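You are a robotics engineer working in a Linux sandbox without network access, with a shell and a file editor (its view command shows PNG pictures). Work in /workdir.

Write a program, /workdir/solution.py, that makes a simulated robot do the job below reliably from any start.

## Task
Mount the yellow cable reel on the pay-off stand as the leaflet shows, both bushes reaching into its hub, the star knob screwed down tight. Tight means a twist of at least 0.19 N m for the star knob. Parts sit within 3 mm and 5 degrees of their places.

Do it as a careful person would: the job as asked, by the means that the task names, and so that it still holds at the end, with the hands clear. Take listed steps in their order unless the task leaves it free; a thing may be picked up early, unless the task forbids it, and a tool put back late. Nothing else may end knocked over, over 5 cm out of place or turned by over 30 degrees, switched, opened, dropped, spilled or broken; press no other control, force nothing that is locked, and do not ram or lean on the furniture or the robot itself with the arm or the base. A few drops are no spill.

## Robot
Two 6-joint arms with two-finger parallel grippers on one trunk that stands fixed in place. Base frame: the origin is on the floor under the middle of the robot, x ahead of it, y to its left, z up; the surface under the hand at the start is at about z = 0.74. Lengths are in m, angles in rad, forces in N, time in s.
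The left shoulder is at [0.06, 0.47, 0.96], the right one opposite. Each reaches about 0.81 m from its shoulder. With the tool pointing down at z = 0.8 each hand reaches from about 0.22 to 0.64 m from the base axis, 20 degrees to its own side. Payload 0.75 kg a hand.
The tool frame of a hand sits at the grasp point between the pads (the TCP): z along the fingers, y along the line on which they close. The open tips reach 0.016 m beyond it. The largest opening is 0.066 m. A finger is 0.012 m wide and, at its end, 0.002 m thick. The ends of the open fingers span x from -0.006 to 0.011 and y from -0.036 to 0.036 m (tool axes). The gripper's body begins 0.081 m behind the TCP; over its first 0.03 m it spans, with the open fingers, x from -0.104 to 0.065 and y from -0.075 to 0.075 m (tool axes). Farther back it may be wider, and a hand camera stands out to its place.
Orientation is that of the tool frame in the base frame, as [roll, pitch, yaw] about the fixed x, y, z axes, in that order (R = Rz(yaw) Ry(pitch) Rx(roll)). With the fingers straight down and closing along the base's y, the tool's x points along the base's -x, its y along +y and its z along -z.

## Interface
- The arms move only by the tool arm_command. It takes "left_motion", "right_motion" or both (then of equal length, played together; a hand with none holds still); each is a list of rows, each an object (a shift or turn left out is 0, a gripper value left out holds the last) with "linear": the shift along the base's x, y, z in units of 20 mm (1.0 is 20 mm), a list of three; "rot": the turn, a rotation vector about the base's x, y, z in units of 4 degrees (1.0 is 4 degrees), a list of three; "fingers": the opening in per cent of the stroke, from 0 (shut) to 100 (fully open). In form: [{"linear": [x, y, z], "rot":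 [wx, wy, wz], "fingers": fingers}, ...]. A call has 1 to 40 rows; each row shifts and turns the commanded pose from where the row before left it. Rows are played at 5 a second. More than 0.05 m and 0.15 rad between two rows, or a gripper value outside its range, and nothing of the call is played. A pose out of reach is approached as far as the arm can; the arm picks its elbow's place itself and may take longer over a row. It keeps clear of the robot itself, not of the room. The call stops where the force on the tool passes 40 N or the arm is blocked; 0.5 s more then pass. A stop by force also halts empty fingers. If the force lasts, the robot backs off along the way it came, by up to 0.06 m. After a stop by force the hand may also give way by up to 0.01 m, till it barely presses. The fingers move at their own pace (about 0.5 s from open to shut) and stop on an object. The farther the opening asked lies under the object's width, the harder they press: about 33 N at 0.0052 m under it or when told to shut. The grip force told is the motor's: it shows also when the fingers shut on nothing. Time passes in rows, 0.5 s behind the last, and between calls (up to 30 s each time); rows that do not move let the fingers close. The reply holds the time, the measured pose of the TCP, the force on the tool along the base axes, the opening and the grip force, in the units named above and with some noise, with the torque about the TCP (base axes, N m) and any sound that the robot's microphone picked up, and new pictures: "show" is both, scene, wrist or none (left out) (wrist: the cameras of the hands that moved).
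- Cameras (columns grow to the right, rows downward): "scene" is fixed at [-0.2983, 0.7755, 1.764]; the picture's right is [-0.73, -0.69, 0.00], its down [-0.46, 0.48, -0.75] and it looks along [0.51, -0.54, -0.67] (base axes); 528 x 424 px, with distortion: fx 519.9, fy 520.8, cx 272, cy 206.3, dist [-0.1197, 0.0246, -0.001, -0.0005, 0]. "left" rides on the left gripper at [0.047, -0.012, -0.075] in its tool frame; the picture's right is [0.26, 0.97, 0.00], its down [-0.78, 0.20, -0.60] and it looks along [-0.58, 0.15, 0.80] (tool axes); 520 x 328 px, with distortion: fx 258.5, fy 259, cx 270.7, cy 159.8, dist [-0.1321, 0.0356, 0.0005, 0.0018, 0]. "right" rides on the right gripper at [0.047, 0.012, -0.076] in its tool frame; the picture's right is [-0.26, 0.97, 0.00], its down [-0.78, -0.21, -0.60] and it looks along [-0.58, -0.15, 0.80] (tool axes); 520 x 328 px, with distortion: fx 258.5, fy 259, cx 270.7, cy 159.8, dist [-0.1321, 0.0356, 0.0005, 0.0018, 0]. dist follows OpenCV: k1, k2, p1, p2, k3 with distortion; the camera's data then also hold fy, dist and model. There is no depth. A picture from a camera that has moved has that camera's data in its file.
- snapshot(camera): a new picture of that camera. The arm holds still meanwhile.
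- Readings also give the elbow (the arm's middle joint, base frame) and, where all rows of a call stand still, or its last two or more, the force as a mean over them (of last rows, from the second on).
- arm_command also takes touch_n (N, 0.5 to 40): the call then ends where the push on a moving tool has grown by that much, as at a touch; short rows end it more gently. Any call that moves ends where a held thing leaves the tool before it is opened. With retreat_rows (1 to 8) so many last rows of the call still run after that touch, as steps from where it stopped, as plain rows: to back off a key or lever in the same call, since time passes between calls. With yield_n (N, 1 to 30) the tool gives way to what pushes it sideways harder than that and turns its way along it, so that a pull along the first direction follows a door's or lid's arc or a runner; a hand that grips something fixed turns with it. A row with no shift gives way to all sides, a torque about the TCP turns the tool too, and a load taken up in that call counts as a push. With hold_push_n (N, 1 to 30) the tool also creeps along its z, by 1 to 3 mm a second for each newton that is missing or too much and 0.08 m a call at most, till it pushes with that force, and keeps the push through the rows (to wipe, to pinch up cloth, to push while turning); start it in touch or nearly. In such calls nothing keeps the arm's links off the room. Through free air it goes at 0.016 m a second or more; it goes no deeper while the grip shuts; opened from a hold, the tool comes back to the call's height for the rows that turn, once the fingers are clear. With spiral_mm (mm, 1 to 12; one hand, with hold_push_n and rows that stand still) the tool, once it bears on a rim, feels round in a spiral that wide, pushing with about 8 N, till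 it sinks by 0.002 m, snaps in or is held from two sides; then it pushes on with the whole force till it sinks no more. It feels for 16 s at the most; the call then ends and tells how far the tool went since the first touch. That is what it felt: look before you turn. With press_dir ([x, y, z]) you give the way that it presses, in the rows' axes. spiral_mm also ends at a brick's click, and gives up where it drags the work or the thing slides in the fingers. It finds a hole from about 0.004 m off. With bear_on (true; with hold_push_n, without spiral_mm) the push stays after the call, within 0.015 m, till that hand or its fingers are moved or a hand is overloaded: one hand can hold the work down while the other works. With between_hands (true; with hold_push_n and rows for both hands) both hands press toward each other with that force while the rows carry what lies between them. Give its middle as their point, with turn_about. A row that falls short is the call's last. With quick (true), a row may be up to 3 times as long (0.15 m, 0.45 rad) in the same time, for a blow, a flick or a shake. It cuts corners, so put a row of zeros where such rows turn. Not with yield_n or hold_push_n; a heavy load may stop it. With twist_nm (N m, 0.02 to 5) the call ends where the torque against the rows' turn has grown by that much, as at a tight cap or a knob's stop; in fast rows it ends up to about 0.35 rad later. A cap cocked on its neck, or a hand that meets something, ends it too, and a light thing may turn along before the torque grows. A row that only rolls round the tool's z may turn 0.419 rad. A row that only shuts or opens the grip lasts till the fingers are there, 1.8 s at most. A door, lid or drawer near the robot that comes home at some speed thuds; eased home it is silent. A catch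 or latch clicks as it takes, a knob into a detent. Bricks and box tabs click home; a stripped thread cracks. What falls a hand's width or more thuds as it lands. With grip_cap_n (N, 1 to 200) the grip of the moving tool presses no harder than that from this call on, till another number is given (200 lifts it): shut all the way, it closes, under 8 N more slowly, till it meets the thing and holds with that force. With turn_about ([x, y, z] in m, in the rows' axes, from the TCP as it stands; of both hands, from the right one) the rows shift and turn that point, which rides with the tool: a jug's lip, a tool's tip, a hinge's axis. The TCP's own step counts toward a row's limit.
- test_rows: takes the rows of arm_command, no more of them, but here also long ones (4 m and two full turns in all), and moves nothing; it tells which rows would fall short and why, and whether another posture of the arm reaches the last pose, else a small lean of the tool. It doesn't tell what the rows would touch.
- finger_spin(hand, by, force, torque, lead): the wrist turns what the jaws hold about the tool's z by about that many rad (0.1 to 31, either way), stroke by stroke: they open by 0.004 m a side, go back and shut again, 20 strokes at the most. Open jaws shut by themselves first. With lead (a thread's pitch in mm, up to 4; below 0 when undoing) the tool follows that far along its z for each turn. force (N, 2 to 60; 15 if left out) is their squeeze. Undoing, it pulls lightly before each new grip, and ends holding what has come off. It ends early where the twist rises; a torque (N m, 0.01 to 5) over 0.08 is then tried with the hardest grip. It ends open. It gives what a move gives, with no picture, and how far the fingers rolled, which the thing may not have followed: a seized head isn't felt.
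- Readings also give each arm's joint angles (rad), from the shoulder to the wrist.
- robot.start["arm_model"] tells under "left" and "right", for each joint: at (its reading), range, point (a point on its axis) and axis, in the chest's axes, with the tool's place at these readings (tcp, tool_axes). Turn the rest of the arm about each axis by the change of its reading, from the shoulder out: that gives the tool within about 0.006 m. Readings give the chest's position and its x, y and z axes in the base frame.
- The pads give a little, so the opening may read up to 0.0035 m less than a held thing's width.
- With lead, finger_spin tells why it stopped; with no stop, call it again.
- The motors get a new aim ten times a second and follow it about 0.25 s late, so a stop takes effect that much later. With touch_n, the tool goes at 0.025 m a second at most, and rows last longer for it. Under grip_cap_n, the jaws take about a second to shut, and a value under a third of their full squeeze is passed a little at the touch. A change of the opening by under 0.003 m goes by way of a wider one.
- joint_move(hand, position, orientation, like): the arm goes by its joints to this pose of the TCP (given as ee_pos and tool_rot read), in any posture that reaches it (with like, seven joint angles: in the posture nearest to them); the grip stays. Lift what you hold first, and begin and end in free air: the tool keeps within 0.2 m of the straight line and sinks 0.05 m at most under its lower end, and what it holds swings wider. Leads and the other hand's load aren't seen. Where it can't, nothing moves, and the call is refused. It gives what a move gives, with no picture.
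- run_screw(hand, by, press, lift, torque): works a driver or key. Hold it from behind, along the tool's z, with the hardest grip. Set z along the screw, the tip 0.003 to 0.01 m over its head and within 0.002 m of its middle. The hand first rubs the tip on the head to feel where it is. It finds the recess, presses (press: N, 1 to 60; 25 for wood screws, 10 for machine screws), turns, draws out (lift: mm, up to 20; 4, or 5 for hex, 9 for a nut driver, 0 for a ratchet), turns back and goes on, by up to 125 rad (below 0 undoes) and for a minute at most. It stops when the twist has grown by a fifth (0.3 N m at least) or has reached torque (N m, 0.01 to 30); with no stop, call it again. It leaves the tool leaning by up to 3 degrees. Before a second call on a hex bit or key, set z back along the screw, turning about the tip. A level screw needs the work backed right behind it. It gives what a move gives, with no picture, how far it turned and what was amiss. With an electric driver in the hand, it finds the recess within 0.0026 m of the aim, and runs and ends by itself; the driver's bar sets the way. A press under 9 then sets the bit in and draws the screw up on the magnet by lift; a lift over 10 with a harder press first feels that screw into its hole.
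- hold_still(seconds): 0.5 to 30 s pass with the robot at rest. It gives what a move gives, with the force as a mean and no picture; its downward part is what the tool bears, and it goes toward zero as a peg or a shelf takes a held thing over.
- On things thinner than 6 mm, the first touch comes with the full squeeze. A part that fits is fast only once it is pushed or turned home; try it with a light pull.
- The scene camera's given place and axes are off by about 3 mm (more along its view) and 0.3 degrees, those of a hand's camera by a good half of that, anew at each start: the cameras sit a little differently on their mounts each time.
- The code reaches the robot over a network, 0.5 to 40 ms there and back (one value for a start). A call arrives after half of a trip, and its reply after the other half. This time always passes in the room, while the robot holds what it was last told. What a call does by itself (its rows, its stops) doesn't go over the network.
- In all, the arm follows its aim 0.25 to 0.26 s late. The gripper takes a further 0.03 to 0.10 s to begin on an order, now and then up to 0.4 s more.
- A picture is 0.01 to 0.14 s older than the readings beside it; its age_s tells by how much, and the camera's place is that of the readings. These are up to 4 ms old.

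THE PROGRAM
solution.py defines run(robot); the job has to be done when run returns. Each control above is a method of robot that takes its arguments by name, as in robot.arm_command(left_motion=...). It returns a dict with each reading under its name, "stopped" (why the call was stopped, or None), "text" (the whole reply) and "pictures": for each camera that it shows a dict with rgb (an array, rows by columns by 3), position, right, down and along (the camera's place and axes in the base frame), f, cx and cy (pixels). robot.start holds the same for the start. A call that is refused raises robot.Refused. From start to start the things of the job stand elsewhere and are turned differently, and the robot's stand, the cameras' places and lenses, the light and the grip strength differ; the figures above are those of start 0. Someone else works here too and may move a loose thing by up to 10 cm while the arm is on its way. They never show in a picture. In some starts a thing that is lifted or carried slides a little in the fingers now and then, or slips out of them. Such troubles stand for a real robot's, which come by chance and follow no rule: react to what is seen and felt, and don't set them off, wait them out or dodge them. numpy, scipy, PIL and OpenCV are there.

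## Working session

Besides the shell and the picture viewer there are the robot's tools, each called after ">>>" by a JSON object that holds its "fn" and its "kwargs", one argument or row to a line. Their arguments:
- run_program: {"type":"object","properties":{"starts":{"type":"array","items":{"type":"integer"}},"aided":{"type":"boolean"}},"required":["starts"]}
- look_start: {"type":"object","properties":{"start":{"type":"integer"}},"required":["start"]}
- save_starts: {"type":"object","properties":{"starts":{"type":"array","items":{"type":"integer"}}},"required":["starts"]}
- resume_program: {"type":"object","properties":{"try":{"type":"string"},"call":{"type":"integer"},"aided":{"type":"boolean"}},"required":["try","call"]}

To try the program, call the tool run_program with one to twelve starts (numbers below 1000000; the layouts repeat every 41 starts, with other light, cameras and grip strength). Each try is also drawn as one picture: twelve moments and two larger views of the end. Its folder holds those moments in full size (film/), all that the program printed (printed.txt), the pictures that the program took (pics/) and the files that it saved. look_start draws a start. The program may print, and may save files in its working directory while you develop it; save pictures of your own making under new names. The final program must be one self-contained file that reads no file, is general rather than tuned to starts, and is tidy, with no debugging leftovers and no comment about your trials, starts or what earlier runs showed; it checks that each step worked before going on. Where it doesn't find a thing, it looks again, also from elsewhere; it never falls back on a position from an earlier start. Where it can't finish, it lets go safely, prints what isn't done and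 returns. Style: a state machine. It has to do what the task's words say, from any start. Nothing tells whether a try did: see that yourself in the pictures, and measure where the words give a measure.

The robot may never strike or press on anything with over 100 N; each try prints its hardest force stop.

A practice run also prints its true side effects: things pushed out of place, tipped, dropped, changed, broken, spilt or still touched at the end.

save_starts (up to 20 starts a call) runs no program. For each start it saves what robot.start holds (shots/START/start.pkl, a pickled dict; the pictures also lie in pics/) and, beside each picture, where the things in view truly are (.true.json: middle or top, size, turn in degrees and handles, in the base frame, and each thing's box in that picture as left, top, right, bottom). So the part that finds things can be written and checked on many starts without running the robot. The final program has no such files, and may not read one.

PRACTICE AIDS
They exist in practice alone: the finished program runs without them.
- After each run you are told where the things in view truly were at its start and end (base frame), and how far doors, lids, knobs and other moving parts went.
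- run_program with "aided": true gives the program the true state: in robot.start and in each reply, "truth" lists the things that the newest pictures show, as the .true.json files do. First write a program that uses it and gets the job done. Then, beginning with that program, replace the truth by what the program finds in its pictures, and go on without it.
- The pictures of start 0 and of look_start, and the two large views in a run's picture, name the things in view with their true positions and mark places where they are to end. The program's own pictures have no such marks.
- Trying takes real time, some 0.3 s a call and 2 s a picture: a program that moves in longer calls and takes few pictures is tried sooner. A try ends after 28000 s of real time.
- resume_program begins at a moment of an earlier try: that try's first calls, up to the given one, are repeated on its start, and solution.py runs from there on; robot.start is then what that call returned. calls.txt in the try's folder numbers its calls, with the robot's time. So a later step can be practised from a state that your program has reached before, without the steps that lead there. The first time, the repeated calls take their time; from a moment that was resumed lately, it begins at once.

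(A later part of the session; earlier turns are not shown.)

```bash
cd /workdir; cat src/30_shapes.py
```

```text
# ---------------------------------------------------------------- shapes

def ring(radius, height, count):
    """Points and tangents of a level circle, counter-clockwise from above."""
    angle = np.arange(count) * 2 * np.pi / count
    return heading(angle) * radius + UP * height, heading(angle + np.pi / 2)


def segment(start, end, count):
    start, end = np.array(start, float), np.array(end, float)
    share = (np.arange(count)[:, None] + 1) / (count + 1)
    return start + share * (end - start), np.tile((end - start) / np.linalg.norm(end - start), (count, 1))


def joined(pieces):
    """One outline from pieces (points, tangents, signal)."""
    return (np.vstack([p[0] for p in pieces]), np.vstack([p[1] for p in pieces]),
            np.vstack([np.tile(p[2], (len(p[0]), 1)) for p in pieces]))


def outside(*excesses):
    """Distance from a convex solid, given how far a point lies beyond its square sets of faces."""
    excess = np.array(excesses)
    return np.linalg.norm(np.maximum(excess, 0), axis=0) + np.minimum(excess.max(0), 0)


ANY = np.zeros(3)
BRIGHT = np.ones(3) / 3
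GREEN = np.array([-1.0, 1.0, 0.0])
RED = np.array([1.0, -1.0, 0.0])
COLD = np.array([-1.0, 0.0, 1.0])


class Stand:
    """The pay-off stand; its origin lies on the table under the spindle."""
    half, plate, collar, shoulder, top = 99.4 * MM, 10 * MM, 20 * MM, 130 * MM, 151 * MM
    margin, contrast, roughness = 2 * MM, 0.03, 0.0

    def __init__(self, bare, signal):
        self.bare, self.signal = bare, signal

    def outline(self, eye):
        pieces = []
        for k in range(4):
            out, side = heading(k * np.pi / 2), heading((k + 1) * np.pi / 2)
            middle = out * self.half + UP * (0 if eye @ out > self.half + 3 * MM else self.plate)
            pieces.append((*segment(middle - side * 0.096, middle + side * 0.096, 36), self.signal))
        if self.bare:
            pieces.append((*ring(29.8 * MM, self.collar, 40), ANY))
        return joined(pieces)


class Leaflet:
    """The leaflet on its easel; its origin is the middle of its front edge, x points behind it."""
    half, depth, height, lean = 210 * MM, 193 * MM, 265 * MM, 30 * DEG

    @classmethod
    def distance(cls, points):
        x, y, z = np.moveaxis(points, -1, 0)
        front = np.maximum(z * np.sin(cls.lean) - x * np.cos(cls.lean), z - cls.height)
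        return outside(np.maximum(front, x - cls.depth), np.abs(y) - cls.half)


class Fingers:
    """The outer contour of both fingertips, in the tool frame."""
    margin, contrast, roughness = 0.0, 0.08, 0.0
    lines = np.array([[(-21.0, 5.25, -40), (-1.06, -0.17, 15.95)],
                      [(-1.06, -0.17, 15.95), (8.44, -0.17, 15.95)],
                      [(8.44, 2.78, 15.95), (15.92, 17.39, -20)]]) * MM

    def __init__(self, opening):
        self.opening = opening

    def outline(self, eye):
        pieces = []
        for side in (1, -1):
            for line, count in zip((self.lines + [0, self.opening / 2, 0]) * [1, side, 1], (14, 5, 14)):
                pieces.append((*segment(*line[::-side], count), -BRIGHT))
        return joined(pieces)


class Body:
    """A round part, made of tubes (inner radius, outer radius, bottom, top), all in mm.

    edges (radius, height, signal) are circles that show wherever they are in sight; rims are
    circles that show only against the background; face is the pair of radii between which its
    material shows from above. The origin is the middle of the underside.
    """
    margin, contrast, roughness = 1.5 * MM, 0.025, 0.0
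    symmetry, most_tilt = 0.0, 40 * DEG

    def __init__(self, material, face, tubes, edges, rims):
        self.material, self.face, self.tubes = material, np.array(face) * MM, np.array(tubes) * MM
        self.radius, self.height = self.tubes[:, 1].max(), self.tubes[:, 3].max()
        pieces = [(*self.circle(r * MM, z * MM), signal) for r, z, signal in [*edges, *rims]]
        self.curves = joined(pieces)
        self.is_rim = np.arange(len(self.curves[0])) >= sum(len(p[0]) for p in pieces[:len(edges)])

    def circle(self, radius, height):
        return ring(radius, height, int(24 + radius / MM))

    def spread(self, tilt, *shifts):
        """The spread of a pose, from that of its tilt in degrees and of its shifts in mm."""
        return np.r_[tilt * DEG, tilt * DEG, 0.1 if self.symmetry else 1e-4, np.array(shifts) * MM]

    def distance_from_axis(self, points):
        return np.linalg.norm(points[..., :2], axis=-1)

    def contains(self, points, grow=0.0):
        r, z = self.distance_from_axis(points), points[..., 2]
        inside = np.zeros(r.shape, bool)
        for inner, outer, bottom, top in self.tubes:
            inside |= (r > inner - grow) & (r < outer + grow) & (z > bottom - grow) & (z < top + grow)
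        return inside

    def crossings(self, eye, points, grow):
        """Whether each line of sight meets the body before, and beyond, its point."""
        sight = eye - points
        length = np.linalg.norm(sight, axis=-1, keepdims=True)
        sight = sight / length
        nearest = ((UP * self.height / 2 - points) * sight).sum(-1, keepdims=True)
        way = nearest + np.linspace(-1, 1, 60) * (np.hypot(self.radius, self.height / 2) + abs(grow))
        inside = self.contains(points[..., None, :] + way[..., None] * sight[..., None, :], grow)
        return (inside & (way > 0) & (way < length)).any(-1), (inside & (way <= 0)).any(-1)

    def outline(self, eye):
        points, tangents, signal = self.curves
        before, beyond = self.crossings(eye, points, -0.3 * MM)
        seen = ~before & ~(beyond & self.is_rim)
        return points[seen], (tangents * np.sign(eye[2] - points[:, 2:]))[seen], signal[seen]


class StarBody(Body):
    """A body whose widest tube has six lobes, one of them along x."""
    symmetry = np.pi / 3
    core, lobe = 17 * MM, 1.64 * MM

    def dent(self, points):
        angle = np.arctan2(points[..., 1], points[..., 0])
        return self.lobe * (1 - np.cos(6 * angle)) * (np.linalg.norm(points[..., :2], axis=-1) > self.core)

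    def circle(self, radius, height):
        points = ring(radius, height, 72 if radius > self.core else 30)[0]
        points[:, :2] *= 1 - self.dent(points)[:, None] / radius
        tangents = np.roll(points, -1, 0) - np.roll(points, 1, 0)
        return points, tangents / np.linalg.norm(tangents, axis=1)[:, None]

    def distance_from_axis(self, points):
        return super().distance_from_axis(points) + self.dent(points)


class CoilBody(Body):
    """A spring: bare steel shows by its cold colour, along its sides too."""
    contrast, roughness, most_tilt = 0.008, 1.2 * MM, 90 * DEG

    def outline(self, eye):
        side = heading(np.arctan2(eye[1], eye[0]) + np.pi / 2) * self.radius
        low, high = UP * 2 * MM, UP * (self.height - 2 * MM)
        flanks = [(*segment(side + low, side + high, 5), COLD), (*segment(high - side, low - side, 5), COLD)]
        pieces = [super().outline(eye)] + [joined(flanks)] * int(np.linalg.norm(eye[:2]) > 0.4 * eye[2])
        return tuple(np.vstack(column) for column in zip(*pieces))


DISC = Body("cork", (11, 26), [(8.7, 28, 0, 9)], [(28, 9, ANY), (8.7, 9, ANY)], [(28, 0, ANY)])
NECK_UP_BUSH = Body("white", (11, 23), [(8.5, 26, 0, 9.8), (8.5, 14.1, 0, 21.5), (8.5, 13.1, 0, 24)],
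                    [(26, 9.8, ANY), (8.5, 24, ANY), (13.1, 24, ANY), (14.1, 9.8, ANY)], [(26, 0, ANY)])
NECK_DOWN_BUSH = Body("white", (11, 23), [(8.5, 26, 14.4, 24), (8.5, 14.1, 0, 24)],
                      [(26, 24, ANY), (8.5, 24, ANY)], [(26, 14.4, ANY)])
REEL = Body("black", (0, 78),
            [(46, 82, 62, 66), (46, 70, 0, 66), (46, 82, 0, 4), (15.1, 46, 31.7, 34.3), (15.1, 18.8, 0, 66)],
            [(82, 62, ANY), (46, 66, ANY), (18.8, 66, ANY), (15.1, 66, ANY)], [(82, 66, ANY), (82, 0, ANY)])
SPRING = CoilBody("steel", (0, 12), [(10.3, 13.6, 3, 19), (10.3, 10.4, 0, 22)],
                  [(13.6, 19, COLD)], [(13.6, 3, COLD)])
KNOB = StarBody("red", (7, 20), [(5.35, 24.4, 10.2, 22.6), (5.35, 15, 0, 24)],
                [(5.35, 24, -BRIGHT)], [(24.4, 22.6, RED), (24.4, 10.2, RED)])
HUB_UP_KNOB = StarBody("red", (7, 20), [(5.35, 24.4, 1.4, 13.8), (5.35, 15, 0, 24)],
                       [(5.35, 24, -BRIGHT), (15, 24, ANY)], [(24.4, 13.8, RED), (24.4, 1.4, RED)])
```

```bash
cd /workdir; cat src/40_find.py
```

```text
# ---------------------------------------------------------------- finding things

CELL = 2.5 * MM
MAP_X, MAP_Y = np.arange(0.10, 0.90 - CELL / 2, CELL), np.arange(-0.70, 0.70 - CELL / 2, CELL)


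def level_grid(xs, ys, height):
    return np.stack(np.meshgrid(xs, ys, [TABLE_Z + height], indexing="ij"), -1)[:, :, 0]


def ramp(value, zero, one):
    return np.clip((value - zero) / (one - zero), 0, 1)


def materials(view):
    """How much each pixel looks like each material, judged by its tint against the table's."""
    red, green, blue = cv2.split(np.log(view.rgb + 8))
    tints = cv2.merge([red - green, blue - green, (red + green + blue) / 3])
    probes = level_grid(np.arange(0.2, 0.66, 0.015), np.arange(-0.5, 0.5, 0.015), 0.0)
    columns, rows = view.project(probes[view.shows(probes)]).astype(int).T
    samples = tints[rows, columns]
    if len(samples) < 40:
        return None
    bright = samples[samples[:, 2] > np.percentile(samples[:, 2], 85) - 0.35]
    warm = bright[bright[:, 0] - bright[:, 1] > np.percentile(bright[:, 0] - bright[:, 1], 75) - 0.05]
    red, blue, light = cv2.split(tints - np.median(warm, 0))
    plain = ramp(np.abs(red + 0.04), 0.17, 0.11)
    glare = ramp(view.rgb.min(2), 244, 251)
    return {"table": ramp(np.hypot(red, blue), 0.07, 0.04) * ramp(light, -0.6, -0.4),
            "green": ramp(red, -0.14, -0.22) * ramp(light, -0.1, -0.25),
            "cork": ramp(blue, -0.09, -0.17) * ramp(red, 0.06, 0.14) * ramp(red, 0.5, 0.35),
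            "red": ramp(red, 0.3, 0.5) * ramp(blue, -0.15, -0.05),
            "white": np.maximum(ramp(blue - red, 0.04, 0.09) * ramp(light, -0.35, -0.15) * plain, glare),
            "steel": ramp(light, -0.1, -0.4) * ramp(blue - red, 0.0, 0.04) * plain,
            "black": ramp(light, -0.45, -0.7) * ramp(blue, 0.03, 0.09) * plain}


class Map:
    """The materials in some pictures, each laid onto the level plane where it is expected."""
    heights = {"table": 0, "green": 10, "cork": 9, "red": 22, "white": 16, "steel": 12, "black": 64}

    def __init__(self, views):
        shape = (len(MAP_X), len(MAP_Y))
        sums = {name: np.zeros((*shape, 2), np.float32) for name in self.heights}
        coarse = [axis.reshape(-1, 4).mean(1) for axis in (MAP_X, MAP_Y)]
        for view in views:
            found, clear = materials(view), view.clear_pixels()
            for name, share in (found or {}).items():
                points = level_grid(*coarse, self.heights[name] * MM)
                sight = view.eye - points
                sharpness = (0.3 * sight[..., 2] / (sight * sight).sum(-1)) ** 3
                pixels = cv2.resize(view.project(points).astype(np.float32), shape[::-1])
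                sharpness = cv2.resize(sharpness.astype(np.float32), shape[::-1])
                laid = cv2.remap(cv2.merge([share * clear, clear]), pixels, None, cv2.INTER_LINEAR)
                sums[name] += laid * sharpness[..., None]
        self.share = {name: both[..., 0] / (both[..., 1] + 0.003) for name, both in sums.items()}
        self.seen = {name: both[..., 1] / (both[..., 1] + 0.003) for name, both in sums.items()}
        self.ground = np.minimum(self.share["table"] + self.share["green"], 1)

    @staticmethod
    def mean(layer, region, reach):
        """For each cell, the layer's mean over the offsets (x, y) at which region holds."""
        ticks = np.arange(-round(reach / CELL), round(reach / CELL) + 1) * CELL
        kernel = region(*np.meshgrid(ticks, ticks, indexing="ij")).astype(np.float32)
        return cv2.filter2D(layer, -1, kernel / kernel.sum(), borderType=cv2.BORDER_CONSTANT)

    def ring_mean(self, layer, inner, outer):
        return self.mean(layer, lambda x, y: (np.hypot(x, y) >= inner) & (np.hypot(x, y) <= outer), outer)

    def box_mean(self, layer, yaw, xs, ys):
        """The mean over a turned box that spans xs and, on either side, ys."""
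        def region(x, y):
            along, across = x * np.cos(yaw) + y * np.sin(yaw), np.abs(y * np.cos(yaw) - x * np.sin(yaw))
            return (along >= xs[0]) & (along <= xs[1]) & (across >= ys[0]) & (across <= ys[1])
        return self.mean(layer, region, np.hypot(np.abs(xs).max(), ys[1]))

    @staticmethod
    def peak(score, yaw=0.0):
        i, j = np.unravel_index(score.argmax(), score.shape)
        return score[i, j], upright([MAP_X[i], MAP_Y[j], TABLE_Z], yaw)

    def stand(self):
        """The rough pose of the green square plate, or None."""
        evidence = 2 * self.share["green"] - self.seen["green"]

        def best_at(yaw):
            inner, outer = Stand.half, Stand.half + 0.03
            fill, whole = (self.box_mean(evidence, yaw, (-half, half), (0, half)) for half in (inner, outer))
            spill = (whole * outer ** 2 - fill * inner ** 2) / (outer ** 2 - inner ** 2)
            return self.peak(np.minimum(fill, -1.5 * spill) + 0.3 * (fill - spill), yaw)

        score, pose = max(map(best_at, np.arange(-45, 45, 7.5) * DEG), key=lambda found: found[0])
        return pose if score > 0.55 else None

    def leaflet(self):
        """The pose of the leaflet, from the table in front of it and beside it, or None."""
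        def best_at(yaw):
            front = self.box_mean(self.ground, yaw, (-0.03, 0), (0, Leaflet.half))
            foot = self.box_mean(self.ground, yaw, (0, 0.03), (0, Leaflet.half))
            sides = self.box_mean(self.ground, yaw, (0, 0.03), (Leaflet.half, Leaflet.half + 0.03))
            paper = self.box_mean(self.share["white"], yaw, (0, 0.05), (0, Leaflet.half))
            return self.peak((front - foot + 0.6 * sides) * ramp(paper, 0.1, 0.3), yaw)

        pose = upright([0, 0, 0])
        for turns in (np.arange(-36, 37, 6), np.arange(-3, 4, 1.5)):
            score, pose = max(map(best_at, yaw_of(pose) + turns * DEG), key=lambda found: found[0])
        return pose if score > 0.7 else None

    def table_top(self):
        """The cells within the outline of the table, as far as it was seen."""
        bare = cv2.morphologyEx((self.share["table"] > 0.7).astype(np.uint8), cv2.MORPH_OPEN, np.ones((5, 5)))
        outlines = cv2.findContours(bare, cv2.RETR_EXTERNAL, cv2.CHAIN_APPROX_SIMPLE)[0]
        large = [outline for outline in outlines if cv2.contourArea(outline) * CELL ** 2 > 0.03]
        if large:
            cv2.fillConvexPoly(bare, cv2.convexHull(np.vstack(large)), 2)
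        return cv2.erode((bare == 2).astype(np.uint8), np.ones((9, 9))) > 0

    def spots(self, body, free, count=3):
        """The likeliest poses of a body among the free cells, each with its score."""
        share = self.share[body.material]
        around = 1.3 * body.radius + np.array([3, 10]) * MM
        score = self.ring_mean(share, *body.face) - self.ring_mean(share, *around)
        ground = self.ring_mean(self.ground, *around) / (self.ring_mean(self.seen["table"], *around) + 0.01)
        score, spots = score * free * ramp(ground, 0.2, 0.7), []
        for _ in range(count):
            spots.append(self.peak(score))
            score = score * (level_distance(level_grid(MAP_X, MAP_Y, 0.0), spots[-1][1][:3, 3]) > 1.5 * body.radius)
        return spots


def locate(view, body, guess, reach):
    """Fit a body that stands within reach of the guess; if it looks large, its height and tilt too."""
    pose = search(view, body, guess, reach)
    if reach > 8 * MM:
        pose = search(view, body, pose, 3 * MM)
    fit = align(view, body, pose, body.spread(0.3, 3, 3, 1.5), (2, 1.5, 1.5))
    if fit.support < 0.8 and body.radius > 0.12 * np.linalg.norm(pose[:3, 3] - view.eye):
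        others = [align(view, body, start, body.spread(2, 5, 5, 4), (12, 8, 5, 3, 2, 1.5, 1.5))
                  for start in (fit.pose, guess)]
        fit = max(fit, *others, key=lambda fit: fit.support * (fit.count > 20))
    return fit


def confirm(views, body, guess):
    """The body's pose near the guess and its outline's support, from the three best views of it."""
    rim = apply(guess, ring(body.radius, body.height, 12)[0])
    worth = [view.shows(rim).mean() ** 3 / np.linalg.norm(view.eye - guess[:3, 3]) for view in views]
    fits = [locate(views[k], body, guess, 4 * MM + 0.36 * body.radius)
            for k in np.argsort(worth)[::-1][:3] if worth[k] > 0.5 * max(worth)]
    if not fits:
        return guess, 0.0
    return max(fits, key=lambda fit: fit.count).pose, np.mean([fit.support for fit in fits])


def attitudes(body):
    """Turns that sample how a body may lie; one on its side points toward the robot."""
    for tilt in np.arange(0, body.most_tilt + 1e-9, 18 * DEG):
        count = int(20 * np.sin(tilt)) + 1
        for toward, yaw in product(np.arange(count) * 2 * np.pi / count, np.arange(0, body.symmetry + 1e-9, 0.27)):
            if tilt < 80 * DEG or np.cos(toward) < 0.01:
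                yield rotation(heading(toward + np.pi / 2) * tilt) @ rotation(UP * yaw)


def merged(fits, guess):
    """The pose on which fits in several views agree."""
    floor = np.diag(np.r_[[1 * DEG] * 3, [0.7 * MM] * 3] ** 2)
    weights = [np.linalg.inv(np.linalg.inv(fit.information + np.eye(6) * 10) + floor) for fit in fits]
    pull = sum(weight @ step_between(guess, fit.pose) for weight, fit in zip(weights, fits))
    return nudged(guess, np.linalg.solve(sum(weights), pull))


def fit_in_space(views, body, place):
    """The pose of a body that lies anyhow with its middle near this place, and its outline's support."""
    def best_shift(pose, reach, step):
        ticks = np.arange(-reach, reach + step / 2, step)
        shifts = np.stack(np.meshgrid(ticks, ticks, ticks), -1).reshape(-1, 3)
        score = sum(edge_scores(view, body, pose, shifts, step) for view in views)
        return score.max(), nudged(pose, np.r_[0, 0, 0, shifts[score.argmax()]])

    def about(middle, axes):
        return make_pose(middle - axes[:, 2] * body.height / 2, axes)

    def refined(pose):
        for spans in ((5, 3, 2), (3, 2, 1.5), (2, 1.5)):
            fits = [align(view, body, pose, [6 * DEG] * 3 + [2 * MM] * 3, spans) for view in views]
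            pose = merged(fits, pose)
        fits = [align(view, body, pose, [0.5 * DEG] * 3 + [0.5 * MM] * 3, (2, 1.5)) for view in views]
        return pose, np.mean([fit.support for fit in fits])

    middle = apply(best_shift(about(place, np.eye(3)), 21 * MM, 3 * MM)[1], UP * body.height / 2)
    guesses = sorted((best_shift(about(middle, axes), 7.5 * MM, 2.5 * MM) for axes in attitudes(body)),
                     key=lambda guess: -guess[0])
    return max((refined(pose) for _, pose in guesses[:4]), key=lambda found: found[1])


def fit_stand(view, guess, bare=True, rough=False, hidden=None):
    """The stand's pose as it appears in this picture, or None."""
    spread = [(1.5 if bare else 0.3) * DEG] * 3 + [6 * MM] * 3
    wide = [6 * DEG] * 3 + [0.03] * 3 if rough else spread
    fit = align(view, Stand(bare, GREEN), guess, wide, (20, 14, 9, 6, 4, 2.5) if rough else (8, 5, 3), hidden)
    if fit.support > 0.45:
        start = fit.pose if bare else nudged(guess, np.r_[0, 0, 0, fit.position - guess[:3, 3]])
        fit = align(view, Stand(bare, GREEN - 0.7 * BRIGHT), start, spread, (3, 2, 1.5, 1.5), hidden)
    return fit if fit.support > 0.55 and fit.count > 40 else None


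def spring_seated(view, seat):
    """Whether both low flanks of the spring cover the smooth face of the bush in this pose."""
    toward = np.arctan2(*(view.eye - seat[:3, 3])[1::-1])

    def brightness(turns, radius, heights):
        points = seat[:3, 3] + heading(toward + turns * DEG)[:, None] * radius + UP * heights[:, None] * MM
        return view.colours(view.project(points)).mean(2)

    flanks = [brightness(side * np.arange(55, 91, 5), 12.5 * MM, np.arange(1, 6.0)) for side in (1, -1)]
    faces = [brightness(side * np.arange(40, 101, 10), 20 * MM, np.zeros(1)) for side in (1, -1)]
    return all(np.abs(flank / np.median(face) - 1).mean() > 0.1 for flank, face in zip(flanks, faces))


class Calibration:
    """The stand's pose and both arms' errors, fitted to all sightings of the stand."""
    floor = np.diag(np.r_[[0.15 * DEG] * 3, [0.3 * MM] * 3] ** 2)

    def __init__(self, arms):
        self.arms, self.stand, self.sightings = arms, None, []

    def count(self, arm):
        return sum(sighting[0] is arm for sighting in self.sightings)

    def add(self, view, fit):
        """Take in a sighting and fit anew."""
        if self.stand is None:
            self.stand = upright([*fit.position[:2], TABLE_Z], yaw_of(fit.pose))
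        turn = yaw_of(self.stand) - yaw_of(fit.pose)
        seen = fit.pose @ upright([0, 0, 0], turn - wrapped(turn, np.pi / 2))
        spread = np.linalg.inv(fit.information + np.eye(6) * 10) + self.floor
        weight = np.linalg.cholesky(np.linalg.inv(spread)).T
        self.sightings.append((view.arm, view.joints, view.pose, seen, weight))
        self.refit()

    def refit(self):
        """Gauss-Newton steps over the stand's place and turn and the errors of both arms."""
        size = len(ERROR_SPREAD)

        def miss(sighting, x):
            arm, joints, assumed, seen, weight = sighting
            stand = nudged(self.stand, np.r_[0, 0, x[2], x[:2], 0])
            camera = arm.camera_at(joints, arm.errors + x[3:])
            return weight @ step_between(seen, assumed @ inverse(camera) @ stand)

        prior = np.r_[1, 1, 1, np.tile(1 / ERROR_SPREAD ** 2, len(self.arms))]
        for _ in range(3):
            normal = np.diag(prior)
            pull = -prior * np.concatenate([np.zeros(3)] + [arm.errors for arm in self.arms])
            for sighting in self.sightings:
                now = miss(sighting, np.zeros(3 + size))
                slopes = np.array([miss(sighting, e * 1e-6) - now for e in np.eye(3 + size)]).T / 1e-6
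                own = np.r_[0:3, 3 + size * self.arms.index(sighting[0]) + np.arange(size)]
                trust = 1 / np.sqrt(1 + now @ now / 30)
                normal[np.ix_(own, own)] += trust * slopes.T @ slopes
                pull[own] -= trust * slopes.T @ now
            step = np.linalg.solve(normal, pull)
            self.stand = nudged(self.stand, np.r_[0, 0, step[2], step[:2], 0])
            for arm, change in zip(self.arms, step[3:].reshape(-1, size)):
                arm.errors = arm.errors + change
```

```bash
cd /workdir; cat src/50_arm.py
```

```text
# ---------------------------------------------------------------- arms

class Trouble(Exception):
    """A step did not come out as planned."""


class Chain:
    """The six joints of an arm, from the model that the robot gives."""

    def __init__(self, model, chest):
        self.used = [i for i, axis in enumerate(model["axis"]) if np.linalg.norm(axis) > 0.5]
        axes = np.array(model["axis"])[self.used] @ chest[:3, :3].T
        self.axes = axes / np.linalg.norm(axes, axis=1)[:, None]
        self.points = apply(chest, np.array(model["point"])[self.used])
        self.at = np.array(model["at"])[self.used]
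        self.home = chest @ make_pose(model["tcp"], np.array(model["tool_axes"]).T)
        self.low, self.high = np.array(model["range"])[self.used].T
        self.shoulder = self.points[1]

    def forward(self, joints):
        """The tool's pose and the Jacobian (turn, then shift) at these joint angles."""
        turn, shift = np.eye(3), np.zeros(3)
        axes, points = np.empty((6, 3)), np.empty((6, 3))
        for i, change in enumerate(joints - self.at):
            axes[i], points[i] = turn @ self.axes[i], turn @ self.points[i] + shift
            turn = turn @ rotation(self.axes[i] * change)
            shift = points[i] - turn @ self.points[i]
        pose = np.eye(4)
        pose[:3, :3], pose[:3, 3] = turn @ self.home[:3, :3], turn @ self.home[:3, 3] + shift
        return pose, np.vstack([axes.T, np.cross(axes, pose[:3, 3] - points).T])

    def solve(self, goal, joints):
        """Joint angles near the given ones that reach the goal, or None."""
        for _ in range(30):
            pose, jacobian = self.forward(joints)
            miss = step_between(pose, goal)
            if np.abs(miss).max() < 1e-6:
                return joints
            step = np.linalg.solve(jacobian.T @ jacobian + 1e-7 * np.eye(6), jacobian.T @ miss)
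            joints = joints + step * min(1.0, 0.4 / np.abs(step).max())
            joints[2] = max(joints[2], ELBOW_STRAIGHT + 0.01)
        return None


ELBOW_STRAIGHT = 0.197
# Friction holds each joint back from its command by about this much.
DEAD_BAND = np.array([0.10, 0.75, 0.40, 0.12, 0.15, 0.14]) * DEG
# How far off the readings may be: joints, camera turn and shift, foot of the arm.
ERROR_SPREAD = np.r_[np.array([2, 1, 1, 3, 3, 2]) * DEG, [0.3 * DEG] * 3, [0.7 * MM] * 3, [3 * MM] * 3]
FULL_OPENING = 66 * MM
WRIST = np.array([0, 0, -0.2])
ROW_TIME, ROW_SHIFT, ROW_TURN = 0.2, 0.049, 0.148
PATH_TURN = 0.13


def rows_for(step):
    """The fewest equal rows that make this turn and shift."""
    count = int(max(np.linalg.norm(step[:3]) / ROW_TURN, np.linalg.norm(step[3:]) / ROW_SHIFT)) + 1
    return [{"linear": (step[3:] / count / 0.02).tolist(), "rot": (step[:3] / count / (4 * DEG)).tolist()}] * count


def line(start, goal, speed):
    """Poses, one a row, that lead straight to the goal at about this speed (m/s)."""
    step = step_between(start, goal)
    count = int(max(np.linalg.norm(step[3:]) / (speed * ROW_TIME), np.linalg.norm(step[:3]) / PATH_TURN)) + 1
    return [nudged(start, step * (k + 1) / count) for k in range(count)]


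def finger_row(opening):
    return {"fingers": 100 * min(opening / FULL_OPENING, 1.0)}


class HandView(View):
    """A picture from a hand, with the readings that go with it."""

    def __init__(self, picture, arm):
        super().__init__(picture, None, opening=arm.opening)
        self.arm, self.joints = arm, arm.joints
        self.place()

    def place(self):
        """Put the camera where the present calibration has it."""
        self.pose = self.arm.camera_at(self.joints, self.arm.errors)
        self.tool = self.arm.tool_at(self.joints, self.arm.errors)

    def shift(self, correction):
        self.pose, self.tool = correction @ self.pose, correction @ self.tool


class Arm:
    """One arm. All poses are true ones: the readings corrected by the estimated errors."""

    def __init__(self, robot, side):
        self.robot, self.side = robot, side
        start = robot.start
        chest = make_pose(start["chest position"], np.array(start["chest axes"]).T)
        self.chain = Chain(start["arm_model"][side], chest)
        self.errors = np.zeros(len(ERROR_SPREAD))
        self.take(start)
        self.aim = self.joints
        self.told_mount = inverse(self.chain.forward(self.joints)[0]) @ camera_pose(start["pictures"][side])
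        self.mount_information = np.eye(3) / (2 * MM) ** 2
        self.mount_shift = np.zeros(3)
        self.measure_mount(start["pictures"][side])
        # Where a part held over the spindle is seen to be, less where this arm has it.
        self.spindle_offset = np.zeros(3)
        self.laden = False

    def take(self, reply):
        """Store a reply's readings; the joints are refined from the finer tool pose."""
        roll, pitch, yaw = reply[self.side + "_tool_rot"]
        axes = rotation(UP * yaw) @ rotation([0, pitch, 0]) @ rotation([roll, 0, 0])
        told = np.array(reply[self.side + "_joint angles"])[self.chain.used]
        self.joints = self.refined(told, make_pose(reply[self.side + "_ee_pos"], axes))
        self.opening = reply[self.side + "_gripper_width"]
        self.force = np.array(reply[self.side + "_ft_force"])
        self.torque = np.array(reply[self.side + "_torque"])
        self.stopped = reply["stopped"]

    def refined(self, joints, told_pose):
        pose, jacobian = self.chain.forward(joints)
        weight = np.array([0.3, 0.3, 0.3, 1, 1, 1])
        a, b = jacobian * weight[:, None], step_between(pose, told_pose) * weight
        return joints + np.linalg.solve(a.T @ a + 1e-4 * np.eye(6), a.T @ b)

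    def tool_at(self, joints, errors):
        return nudged(self.chain.forward(joints + errors[:6])[0], np.r_[0, 0, 0, errors[12:]])

    def camera_at(self, joints, errors):
        mount = nudged(self.told_mount, errors[6:12] + np.r_[0, 0, 0, self.mount_shift])
        return self.tool_at(joints, errors) @ mount

    @property
    def pose(self):
        return self.tool_at(self.joints, self.errors)

    def joints_for(self, goal, near):
        """The joint readings at which the tool is truly at the goal, or None."""
        joints = self.chain.solve(nudged(goal, np.r_[0, 0, 0, -self.errors[12:]]), near + self.errors[:6])
        return None if joints is None else joints - self.errors[:6]

    def bearing(self, point):
        offset = np.asarray(point)[:2] - self.chain.shoulder[:2]
        return np.arctan2(offset[1], offset[0])

    def radius(self, points):
        return level_distance(points, self.chain.shoulder)

    def stretch(self, goal):
        return np.linalg.norm(apply(goal, WRIST) - self.chain.shoulder)

    def reaches(self, goal, bend=25 * DEG):
        """Whether the goal is reached with a bent elbow and the wrist clear of its limits."""
        if not 0.2 < self.stretch(goal) < 0.61:
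            return False
        wrist = apply(goal, WRIST)
        waist = self.bearing(wrist) * self.chain.axes[0, 2]
        roll = wrapped(yaw_of(goal) + np.pi - self.bearing(wrist))
        joints = self.joints_for(goal, np.array([waist, 0.4, 1.4, 0, 1.2, -roll * self.chain.axes[0, 2]]))
        return (joints is not None and joints[2] > ELBOW_STRAIGHT + bend and joints[4] > 0.3
                and abs(joints[3]) < 1.4 and np.all(joints > self.chain.low + 0.1)
                and np.all(joints < self.chain.high - 0.1))

    def command(self, rows, **options):
        self.take(self.robot.arm_command(**{self.side + "_motion": rows}, **options))
        if self.stopped or "hold_push_n" in options:
            self.aim = self.joints

    def follow(self, path, rest=0, fingers=None, free=True, **options):
        """Play tool poses, one a row, leading each joint by its dead band.

        In free air a stop is a trouble, and what the arm misses is made up for in its next
        move; against something (free is False) neither holds.
        """
        start, joints, aim = self.joints, self.joints, self.aim
        band = DEAD_BAND * [1, 1.35 if self.laden else 1, 1, 1, 1, 1]
        lag, sense = np.clip(aim - joints, -band, band), np.zeros(6)
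        rows = [] if fingers is None else [finger_row(fingers)]
        for goal in path:
            ahead = self.joints_for(goal, joints)
            if ahead is None:
                raise Trouble(f"the {self.side} hand cannot reach a pose on its way")
            sense = np.where(np.abs(ahead - joints) > 0.03 * DEG, np.sign(ahead - joints), sense)
            joints, before = ahead, self.chain.forward(aim)[0]
            aim = ahead + np.where(sense == 0, lag, sense * band)
            rows += rows_for(step_between(before, self.chain.forward(aim)[0]))
        rows += [{}] * rest
        for first in range(0, len(rows), 40):
            self.command(rows[first:first + 40], **options)
            if self.stopped and free:
                raise Trouble(f"the {self.side} arm was stopped: {self.stopped}")
            if self.stopped:
                return
        self.aim = aim
        if free:
            moved = self.joints - start
            lag = np.where(sense == 0, np.sign(moved), sense) * band
            held_back = np.clip(aim - self.joints, -band, band)
            self.aim = self.joints + np.where(np.abs(moved) > 0.1 * DEG, lag, held_back)

    def move(self, goal, speed, **options):
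        self.follow(line(self.pose, goal, speed), **options)

    def rise(self, goal, speed):
        """Lift the tool to the goal; where the arm is too short for that, it leans outward."""
        outward = np.r_[heading(self.bearing(goal[:3, 3]) - np.pi / 2) * DEG, 0, 0, 0]
        goals = [nudged(goal, outward * lean) for lean in range(30)]
        self.move(next((pose for pose in goals if self.stretch(pose) < 0.598), goal), speed)

    def settle(self, goal, within, slack, held=np.eye(4), tries=5):
        """Correct until the tool, or the pose held in it, is within and slack of its goal.

        within counts sideways and slack in height. The shoulder and the elbow stick most,
        so they are left alone where the other joints will do; a laden shoulder is never raised.
        """
        allowed = np.r_[[1.2 * DEG] * 3, within, within, slack]
        weight = np.array([1, 1, 1, 3, 3, 1])
        for _ in range(tries):
            now = self.pose
            miss = step_between(now @ held, goal @ held) / allowed
            if max(np.linalg.norm(miss[:3]), np.linalg.norm(miss[3:5]), abs(miss[5])) < 1:
                return
            jacobian = self.chain.forward(self.joints + self.errors[:6])[1]
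            jacobian[3:] += np.cross(jacobian[:3].T, now[:3, :3] @ held[:3, 3]).T
            jacobian = jacobian / allowed[:, None]
            for used in ([0, 3, 4, 5], [0, 2, 3, 4, 5], [0, 1, 2, 3, 4, 5]):
                step = np.zeros(6)
                step[used] = np.linalg.lstsq(jacobian[:, used] * weight[:, None], miss * weight, rcond=None)[0]
                if step[1] >= 0 or not self.laden:
                    change = step
                if np.abs(miss - jacobian @ change).max() < 0.6:
                    break
            self.follow([self.tool_at(self.joints + 0.8 * change, self.errors)], rest=1)

    def grip(self, opening, **options):
        self.command([finger_row(opening)], **options)

    def look(self):
        """A picture from this hand at rest."""
        reply = self.robot.arm_command(**{self.side + "_motion": [{}]}, show="wrist")
        self.take(reply)
        picture = reply["pictures"].get(self.side) or self.robot.snapshot(camera=self.side)["pictures"][self.side]
        if self.opening > FULL_OPENING - 2 * MM:
            self.measure_mount(picture)
        return HandView(picture, self)

    def measure_mount(self, picture):
        """Find how the camera sits on its mount from the open fingers in its picture."""
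        view = View(picture, nudged(self.told_mount, np.r_[0, 0, 0, self.mount_shift]))
        known = np.trace(self.mount_information) > 1e8
        spans = (2.5, 1.5) if known else (16, 10, 6, 3, 1.5)
        fit = align(view, Fingers(self.opening), np.eye(4), [1e-6] * 3 + [3 * MM] * 3, spans)
        if fit.support > 0.6:
            self.mount_information += fit.information[3:, 3:]
            self.mount_shift -= np.linalg.solve(self.mount_information, fit.information[3:, 3:] @ fit.position)
```

```bash
cd /workdir; cat src/60_plan.py
```

```text
# ---------------------------------------------------------------- the parts and the room round them

FINGER_TIP, PAD_MIDDLE, PAD_EDGE = 16 * MM, 3.7 * MM, 8.4 * MM
# The gripper's rail, motor and two camera housings: lowest and highest corners in the tool frame.
HAND_BOXES = np.array([[(-35, -75, -111), (35, 75, -81)], [(-35, -35, -200), (40, 35, -111)],
                       [(-108, -26, -145), (-35, 26, -98)], [(30, -32, -100), (66, 32, -62)]]) * MM
# The platform that carries the arms.
PLATFORM_FRONT, PLATFORM_TOP = 0.185, 0.82


class Part:
    """A part, how it is gripped and where it belongs; lengths are given in mm.

    depth: how far behind their tips the fingers meet it; low: their lowest corner above its
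    underside; width: their opening on it; opening: how wide they come; seat: the height of its
    underside when it is mounted.
    """

    def __init__(self, name, body, depth, low, width, opening, seat):
        self.name, self.body = name, body
        self.depth, self.low, self.width, self.opening, self.seat = (
            np.array([depth, low, width, opening, seat]) * MM)
        self.pose, self.mounted = None, False

    def grasp(self, place, yaw, lean, pad=PAD_MIDDLE):
        """The tool's pose that grips the part when its underside is at this place."""
        axes = tool_axes(yaw, lean)
        position = place - axes @ [pad, 0, FINGER_TIP - self.depth]
        low = self.low + (6 * MM * ramp(lean, 35 * DEG, 45 * DEG) if self.body is REEL else 0)
        position[2] = place[2] + low - (axes @ [PAD_EDGE, 0, FINGER_TIP])[2]
        return make_pose(position, axes)

    def backed_off(self, grasp):
        """The pose behind a grasp from which the hand's camera sees the whole part."""
        return grasp @ make_pose([0, 0, -35 * MM - 0.45 * self.body.radius])


def make_parts():
    """The parts in the leaflet's order."""
    return [Part("cork disc", DISC, 4, 1.5, 54, 66, 20),
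            Part("lower bush", NECK_UP_BUSH, 6, 11.5, 27, 46, 29),
            Part("reel", REEL, 10, 46, 37, 52, 39),
            Part("upper bush", NECK_DOWN_BUSH, 6, 12, 51, 66, 91),
            Part("spring", SPRING, 8, 6, 26.5, 46, 115),
            Part("star knob", KNOB, 8, 9, 45.5, 64, 138)]


def box_surface(low, high, spacing=12 * MM):
    ticks = [np.linspace(a, b, int((b - a) / spacing) + 2) for a, b in zip(low, high)]
    grid = np.stack(np.meshgrid(*ticks), -1).reshape(-1, 3)
    return grid[np.any(np.isclose(grid, low) | np.isclose(grid, high), 1)]


HAND_BODY = np.vstack([box_surface(*box) for box in HAND_BOXES])


def finger_points(opening):
    """Points on both fingers in the tool frame."""
    points = []
    for back in np.array([0, 4, 8, 14, 22, 32, 44, 56, 70, 82, 94]) * MM:
        taper = min(back, 62 * MM)
        for x in np.linspace(-1 * MM - 0.36 * taper, PAD_EDGE + 0.43 * taper, 3):
            for y in (opening / 2, opening / 2 + 2.8 * MM + 0.43 * back):
                points += [(x, y, FINGER_TIP - back), (x, -y, FINGER_TIP - back)]
    return np.array(points)


class Room:
    """What stands on the table, as far as it is known."""

    def __init__(self, calibration, parts):
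        self.calibration, self.parts = calibration, parts
        self.leaflet, self.table_top = None, None
        # Places where putting a part down did not work.
        self.barred = []

    @property
    def stand(self):
        return self.calibration.stand

    @property
    def foot(self):
        return self.stand[:3, 3]

    def on_spindle(self, pose):
        return level_distance(pose[:3, 3], self.foot) < 12 * MM

    def distance(self, points, spare=None):
        """How far points are from the robot's platform and all on the table but the spared part."""
        gaps = [outside(points[..., 0] - PLATFORM_FRONT, points[..., 2] - PLATFORM_TOP)]
        if self.stand is not None:
            x, y, z = np.moveaxis(apply(inverse(self.stand), points), -1, 0)
            gaps += [outside(np.abs(x) - Stand.half, np.abs(y) - Stand.half, z - Stand.plate),
                     outside(np.hypot(x, y) - 30 * MM, z - Stand.collar),
                     outside(np.hypot(x, y) - 8 * MM, z - Stand.top)]
        for part in self.parts:
            if part.pose is not None and part is not spare:
                top = part.pose[2, 3] + part.body.height
                gaps.append(outside(level_distance(points, part.pose[:3, 3]) - part.body.radius,
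                                    points[..., 2] - top))
        if self.leaflet is not None:
            gaps.append(Leaflet.distance(apply(inverse(self.leaflet), points)))
        return np.min(gaps, 0)

    def clearance(self, arm, tool, opening, spare=None):
        """The gap round the fingers, the hand and the forearm; the last two get more room."""
        body, fingers = apply(tool, HAND_BODY), apply(tool, finger_points(opening))
        wrist = apply(tool, WRIST)
        forearm = np.linspace(wrist, (wrist + arm.chain.shoulder + 0.1 * UP) / 2, 12)
        return min(self.distance(body, spare).min() - 4 * MM, body[:, 2].min() - TABLE_Z - 4 * MM,
                   self.distance(forearm, spare).min() - 40 * MM, self.distance(fingers, spare).min())

    def take_in(self, views):
        """Find the loose parts in these pictures; returns those that were found."""
        for view in views:
            view.place()
        chart = Map(views)
        if self.leaflet is None:
            self.leaflet = chart.leaflet()
        self.table_top = chart.table_top() | (False if self.table_top is None else self.table_top)
        cells = level_grid(MAP_X, MAP_Y, 5 * MM)
        free = self.table_top & (level_distance(cells, self.foot) > 40 * MM)
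        if self.leaflet is not None:
            free &= Leaflet.distance(apply(inverse(self.leaflet), cells)) > 5 * MM
        found = []
        for part in sorted(self.parts, key=lambda part: -part.body.radius):
            pose = None if part.mounted else self.pick_out(chart, views, part.body, free)
            if pose is not None:
                part.pose = pose
                found.append(part)
                free &= level_distance(cells, pose[:3, 3]) > part.body.radius + 8 * MM
        return found

    def pick_out(self, chart, views, body, free):
        """The pose of a body whose colour and outline both show, or None."""
        rivals = [part.body for part in self.parts if part.body.material == body.material]
        for score, spot in chart.spots(body, free):
            if score < 0.25:
                break
            if np.abs(apply(inverse(self.stand), spot[:3, 3])[:2]).max() < Stand.half - 0.5 * body.radius:
                spot = raised(spot, Stand.plate)
            fits = {rival: confirm(views, rival, spot) for rival in rivals}
            pose, support = fits[body]
            if support > 0.6 and support == max(fit[1] for fit in fits.values()):
                return upright([*pose[:2, 3], spot[2, 3]], yaw_of(pose))
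        return None


# ---------------------------------------------------------------- planning

# The height at which things pass over the spindle.
CARRY = Stand.top + 26 * MM
FLANGE_OPENING = 43 * MM
LEANS = np.arange(0, 46, 5) * DEG
# Least elbow bend at the spindle and elsewhere, least gap round the hand, and the greatest radius
# at which the shoulder lifts the reel with an upright hand: first with ease, then at the limit.
Margins = namedtuple("Margins", "spindle_bend bend gap lift")
MARGINS = [Margins(48 * DEG, 36 * DEG, 3 * MM, 0.53), Margins(38 * DEG, 24 * DEG, 0.5 * MM, 0.55)]
Grip = namedtuple("Grip", "cost arm lean yaw")
# A part, its grip and, if it has to be put down for another grip, the place and yaw for that.
Plan = namedtuple("Plan", "part grip stop stop_yaw")


def best_grip(room, arm, part, pose, lean, margins, taking=True):
    """The best grip at this lean for taking the part in this pose, or for leaving it there, or None."""
    place = pose[:3, 3]
    if arm.radius(place) > 0.61 + 0.2 * np.sin(lean):
        return None
    bearing = arm.bearing(place)
    turns = np.arange(-120, 121, 10) * DEG
    if taking and part.body is KNOB:
        turns = knob_grip_turn(pose, bearing) + np.arange(-4, 5) * 30 * DEG
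    if taking and part.body is REEL and not room.on_spindle(pose):
        turns = turns[arm.radius(place) < margins.lift + 0.1 * np.sin(lean) * np.cos(turns)]
    options = []
    for turn in turns:
        tool = part.grasp(place, bearing + turn, lean)
        gap = min(room.clearance(arm, spot, part.opening, part) for spot in (tool, part.backed_off(tool)))
        if gap > margins.gap:
            options.append((30 * MM / min(gap, 15 * MM) + abs(turn) / (40 * DEG) + lean / (10 * DEG), turn, tool))
    for cost, turn, tool in sorted(options, key=lambda option: option[0]):
        ways = (tool, part.backed_off(tool), raised(tool, max(TABLE_Z + CARRY - place[2], 0)))
        if all(arm.reaches(way, margins.bend) for way in ways):
            return Grip(cost, arm, lean, bearing + turn)
    return None


def knob_grip_turn(pose, yaw):
    """The least turn from this yaw at which the fingers lie flat on the knob's lobes."""
    return wrapped(yaw_of(pose) + 15 * DEG - yaw, 30 * DEG)


def cheapest(grips, count=3):
    """The cheapest of the first few grips that exist, or None."""
    return min(islice(filter(None, grips), count), key=lambda grip: grip.cost, default=None)


def mounting_grip(room, arm, part, pose, margins):
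    """The best grip with which this arm can take the part and bring it onto the spindle."""
    def reaches_spindle(lean):
        tools = [part.grasp(room.foot + UP * height, arm.bearing(room.foot), lean)
                 for height in (CARRY, max(part.seat, 50 * MM))]
        return all(arm.reaches(tool, margins.spindle_bend) for tool in tools)

    return cheapest(best_grip(room, arm, part, pose, lean, margins) for lean in LEANS if reaches_spindle(lean))


def free_places(room, part, arms):
    """Poses on the table where the part has room and these arms have it handy, the best first."""
    edge = cv2.distanceTransform(room.table_top.astype(np.uint8), cv2.DIST_L2, 5) * CELL
    places = level_grid(MAP_X, MAP_Y, 0.0)[::6, ::6][edge[::6, ::6] > max(0.45 * part.body.radius, 30 * MM)]
    gap = room.distance(places, part) - part.body.radius
    for place in room.barred:
        gap[level_distance(places, place) < 30 * MM] = 0
    cost = sum((np.abs(arm.radius(places) - 0.45) / 0.15) ** 2 for arm in arms) + 40 * MM / np.clip(gap, MM, 0.05)
    return [upright(places[k]) for k in np.argsort(cost) if gap[k] > 8 * MM][:36]


def direct_plan(room, arms, part, margins):
    """The plan by which one arm takes the part and mounts it, or None."""
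    grip = cheapest(mounting_grip(room, arm, part, part.pose, margins) for arm in arms)
    return grip and Plan(part, grip, None, None)


def relay_plan(room, arms, part, margins):
    """The plan by which the part is first put down where it can be taken better, or None."""
    taker = min(arms, key=lambda arm: arm.radius(room.foot))
    for giver in sorted(arms, key=lambda arm: arm.radius(part.pose[:3, 3])):
        takes = list(filter(None, (best_grip(room, giver, part, part.pose, lean, margins) for lean in LEANS)))
        for place in free_places(room, part, (giver, taker)) if takes else ():
            for take in sorted(takes, key=lambda grip: grip.cost):
                put = best_grip(room, giver, part, place, take.lean, margins, taking=False)
                if put and mounting_grip(room, taker, part, place, margins):
                    return Plan(part, take, place[:3, 3], put.yaw)
                if put:
                    break
    return None


def shut_in(room, arms, reel):
    """The loose parts that no hand could take with ease once the reel is on the stand."""
    now, reel.pose = reel.pose, raised(room.stand, reel.seat)
    parts = [part for part in room.parts if not part.mounted and part is not reel and part.pose is not None
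             and not any(best_grip(room, arm, part, part.pose, lean, MARGINS[0]) for lean in LEANS for arm in arms)]
    reel.pose = now
    return parts


def make_plan(room, arms, part):
    """How to go on with the part that is next; a part that it would shut in is moved first."""
    early = shut_in(room, arms, part) if part.body is REEL and not room.on_spindle(part.pose) else []
    tries = [(relay_plan, other, margins) for other in early for margins in MARGINS]
    tries += [(kind, part, margins) for margins in MARGINS for kind in (direct_plan, relay_plan)]
    for kind, subject, margins in tries:
        plan = kind(room, arms, subject, margins)
        if plan:
            return plan
    raise Trouble(f"no hand can take the {part.name} where it lies")


def holding(held, place, yaw):
    """The tool's pose, heading for yaw, that holds a part upright with its underside at place."""
    return upright(place, yaw + np.pi - yaw_of(inverse(held))) @ inverse(held)


def viewpoint(arm, target, distance, turn, lean):
    """A tool pose, leaning no less than asked, that shows the target between the fingers."""
    for more in LEANS:
        axes = tool_axes(arm.bearing(target) + turn, lean + more)
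        position = target - axes @ (np.array([-0.45, 0, 0.89]) * distance + [0.047, 0, -0.075])
        position[2] = max(position[2], TABLE_Z + CARRY + 20 * MM)
        if arm.reaches(make_pose(position, axes)):
            return make_pose(position, axes)
    return None


def swing(arm, start, goal, inward, speed):
    """Poses from start to goal round the arm's shoulder, drawn this far inward on the way."""
    def polar(pose):
        bearing = arm.bearing(pose[:3, 3])
        turn = wrapped(yaw_of(pose) + np.pi - bearing)
        lean = rotation(-UP * (bearing + turn)) @ pose[:3, :3]
        return np.array([bearing, arm.radius(pose[:3, 3]), pose[2, 3], turn]), lean

    (first, first_lean), (last, last_lean) = polar(start), polar(goal)
    change, tilt = last - first, rotation_vector(last_lean @ first_lean.T)
    length = np.linalg.norm(change[:3] * [max(first[1], last[1]), 1, 1]) + inward
    count = int(max(length / (speed * ROW_TIME), np.hypot(change[0] + change[3], np.linalg.norm(tilt)) / PATH_TURN))
    path = []
    for share in np.linspace(0, 1, count + 2)[1:]:
        bearing, radius, height, turn = first + share * change
        position = arm.chain.shoulder + heading(bearing) * (radius - inward * np.sin(np.pi * share))
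        axes = rotation(UP * (bearing + turn)) @ rotation(tilt * share) @ first_lean
        path.append(make_pose([*position[:2], height], axes))
    return path


def travel(room, arm, goal, part=None, held=None, speed=0.2):
    """Go up, across above everything, and down to the goal; an empty hand opens on the way."""
    def lifted(tool):
        underside = tool[2, 3] - 22 * MM if part is None else (tool @ held)[2, 3]
        return raised(tool, max(TABLE_Z + CARRY - underside, 0))

    def gap(path):
        gaps = [room.clearance(arm, tool, FULL_OPENING, part) for tool in path]
        if part is not None:
            rim = ring(part.body.radius, 0.0, 16)[0]
            gaps += [room.distance(apply(tool @ held, rim), part).min() for tool in path]
        return min(*gaps, 10 * MM)

    if lifted(arm.pose)[2, 3] > arm.pose[2, 3] + 5 * MM:
        arm.rise(lifted(arm.pose), 0.12)
    if part is None and arm.opening < FULL_OPENING - 2 * MM:
        arm.grip(FULL_OPENING)
    step = step_between(arm.pose, lifted(goal))
    if np.linalg.norm(step[3:]) > 5 * MM or np.linalg.norm(step[:3]) > 2 * DEG:
        ways = [swing(arm, arm.pose, lifted(goal), inward, speed) for inward in (0, 0.05, 0.1, 0.15)]
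        arm.follow(max(ways, key=gap))
    if goal[2, 3] < lifted(goal)[2, 3] - 5 * MM:
        arm.move(goal, 0.12)


def plan_flange_grasp(room, arms, reel):
    """An arm and its grasp across the mounted reel's upper flange, one finger in the reel's well."""
    options = product(LEANS, np.arange(-60, 61, 15) * DEG, (1, -1), arms)
    for lean, turn, side, arm in sorted(options, key=lambda option: 4 * option[0] + abs(option[1])):
        yaw = arm.bearing(room.foot) + turn
        axes = tool_axes(yaw, lean)
        place = room.foot + heading(yaw + side * np.pi / 2) * 64 * MM + UP * (reel.seat + reel.body.height - 7 * MM)
        grasp = make_pose(place - axes @ [PAD_MIDDLE, 0, FINGER_TIP], axes)
        if (arm.reaches(grasp, 44 * DEG) and arm.reaches(raised(grasp, 0.09))
                and room.clearance(arm, grasp, FLANGE_OPENING, reel) > 0.5 * MM):
            return arm, grasp
    raise Trouble("no hand can take the reel by its flange")


Strokes = namedtuple("Strokes", "arm lean half")


def knob_grasp(knob, strokes, centre, turn):
    """The grasp on the knob at a turn from the arm's bearing; an upright hand rolls on its axis."""
    yaw = strokes.arm.bearing(centre) + turn
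    return knob.grasp(centre, yaw, strokes.lean, PAD_MIDDLE if strokes.lean else 0.0)


def plan_strokes(room, arms, knob):
    """The arm, its lean and its stroke to either side for turning the knob: wide and upright."""
    options = [Strokes(arm, lean, half * DEG) for arm in sorted(arms, key=lambda arm: arm.radius(room.foot))
               for lean in LEANS for half in (120, 90, 75, 60, 45, 30)]
    for strokes in sorted(options, key=lambda strokes: 240 * DEG / strokes.half + strokes.lean / (10 * DEG)):
        tools = [knob_grasp(knob, strokes, room.foot + UP * (knob.seat + 5 * MM), turn)
                 for turn in np.linspace(-strokes.half, strokes.half, 9)]
        if all(strokes.arm.reaches(tool, 36 * DEG) and room.clearance(strokes.arm, tool, FULL_OPENING, knob) > 2 * MM
               for tool in tools):
            return strokes
    raise Trouble("no hand can turn the star knob")
```

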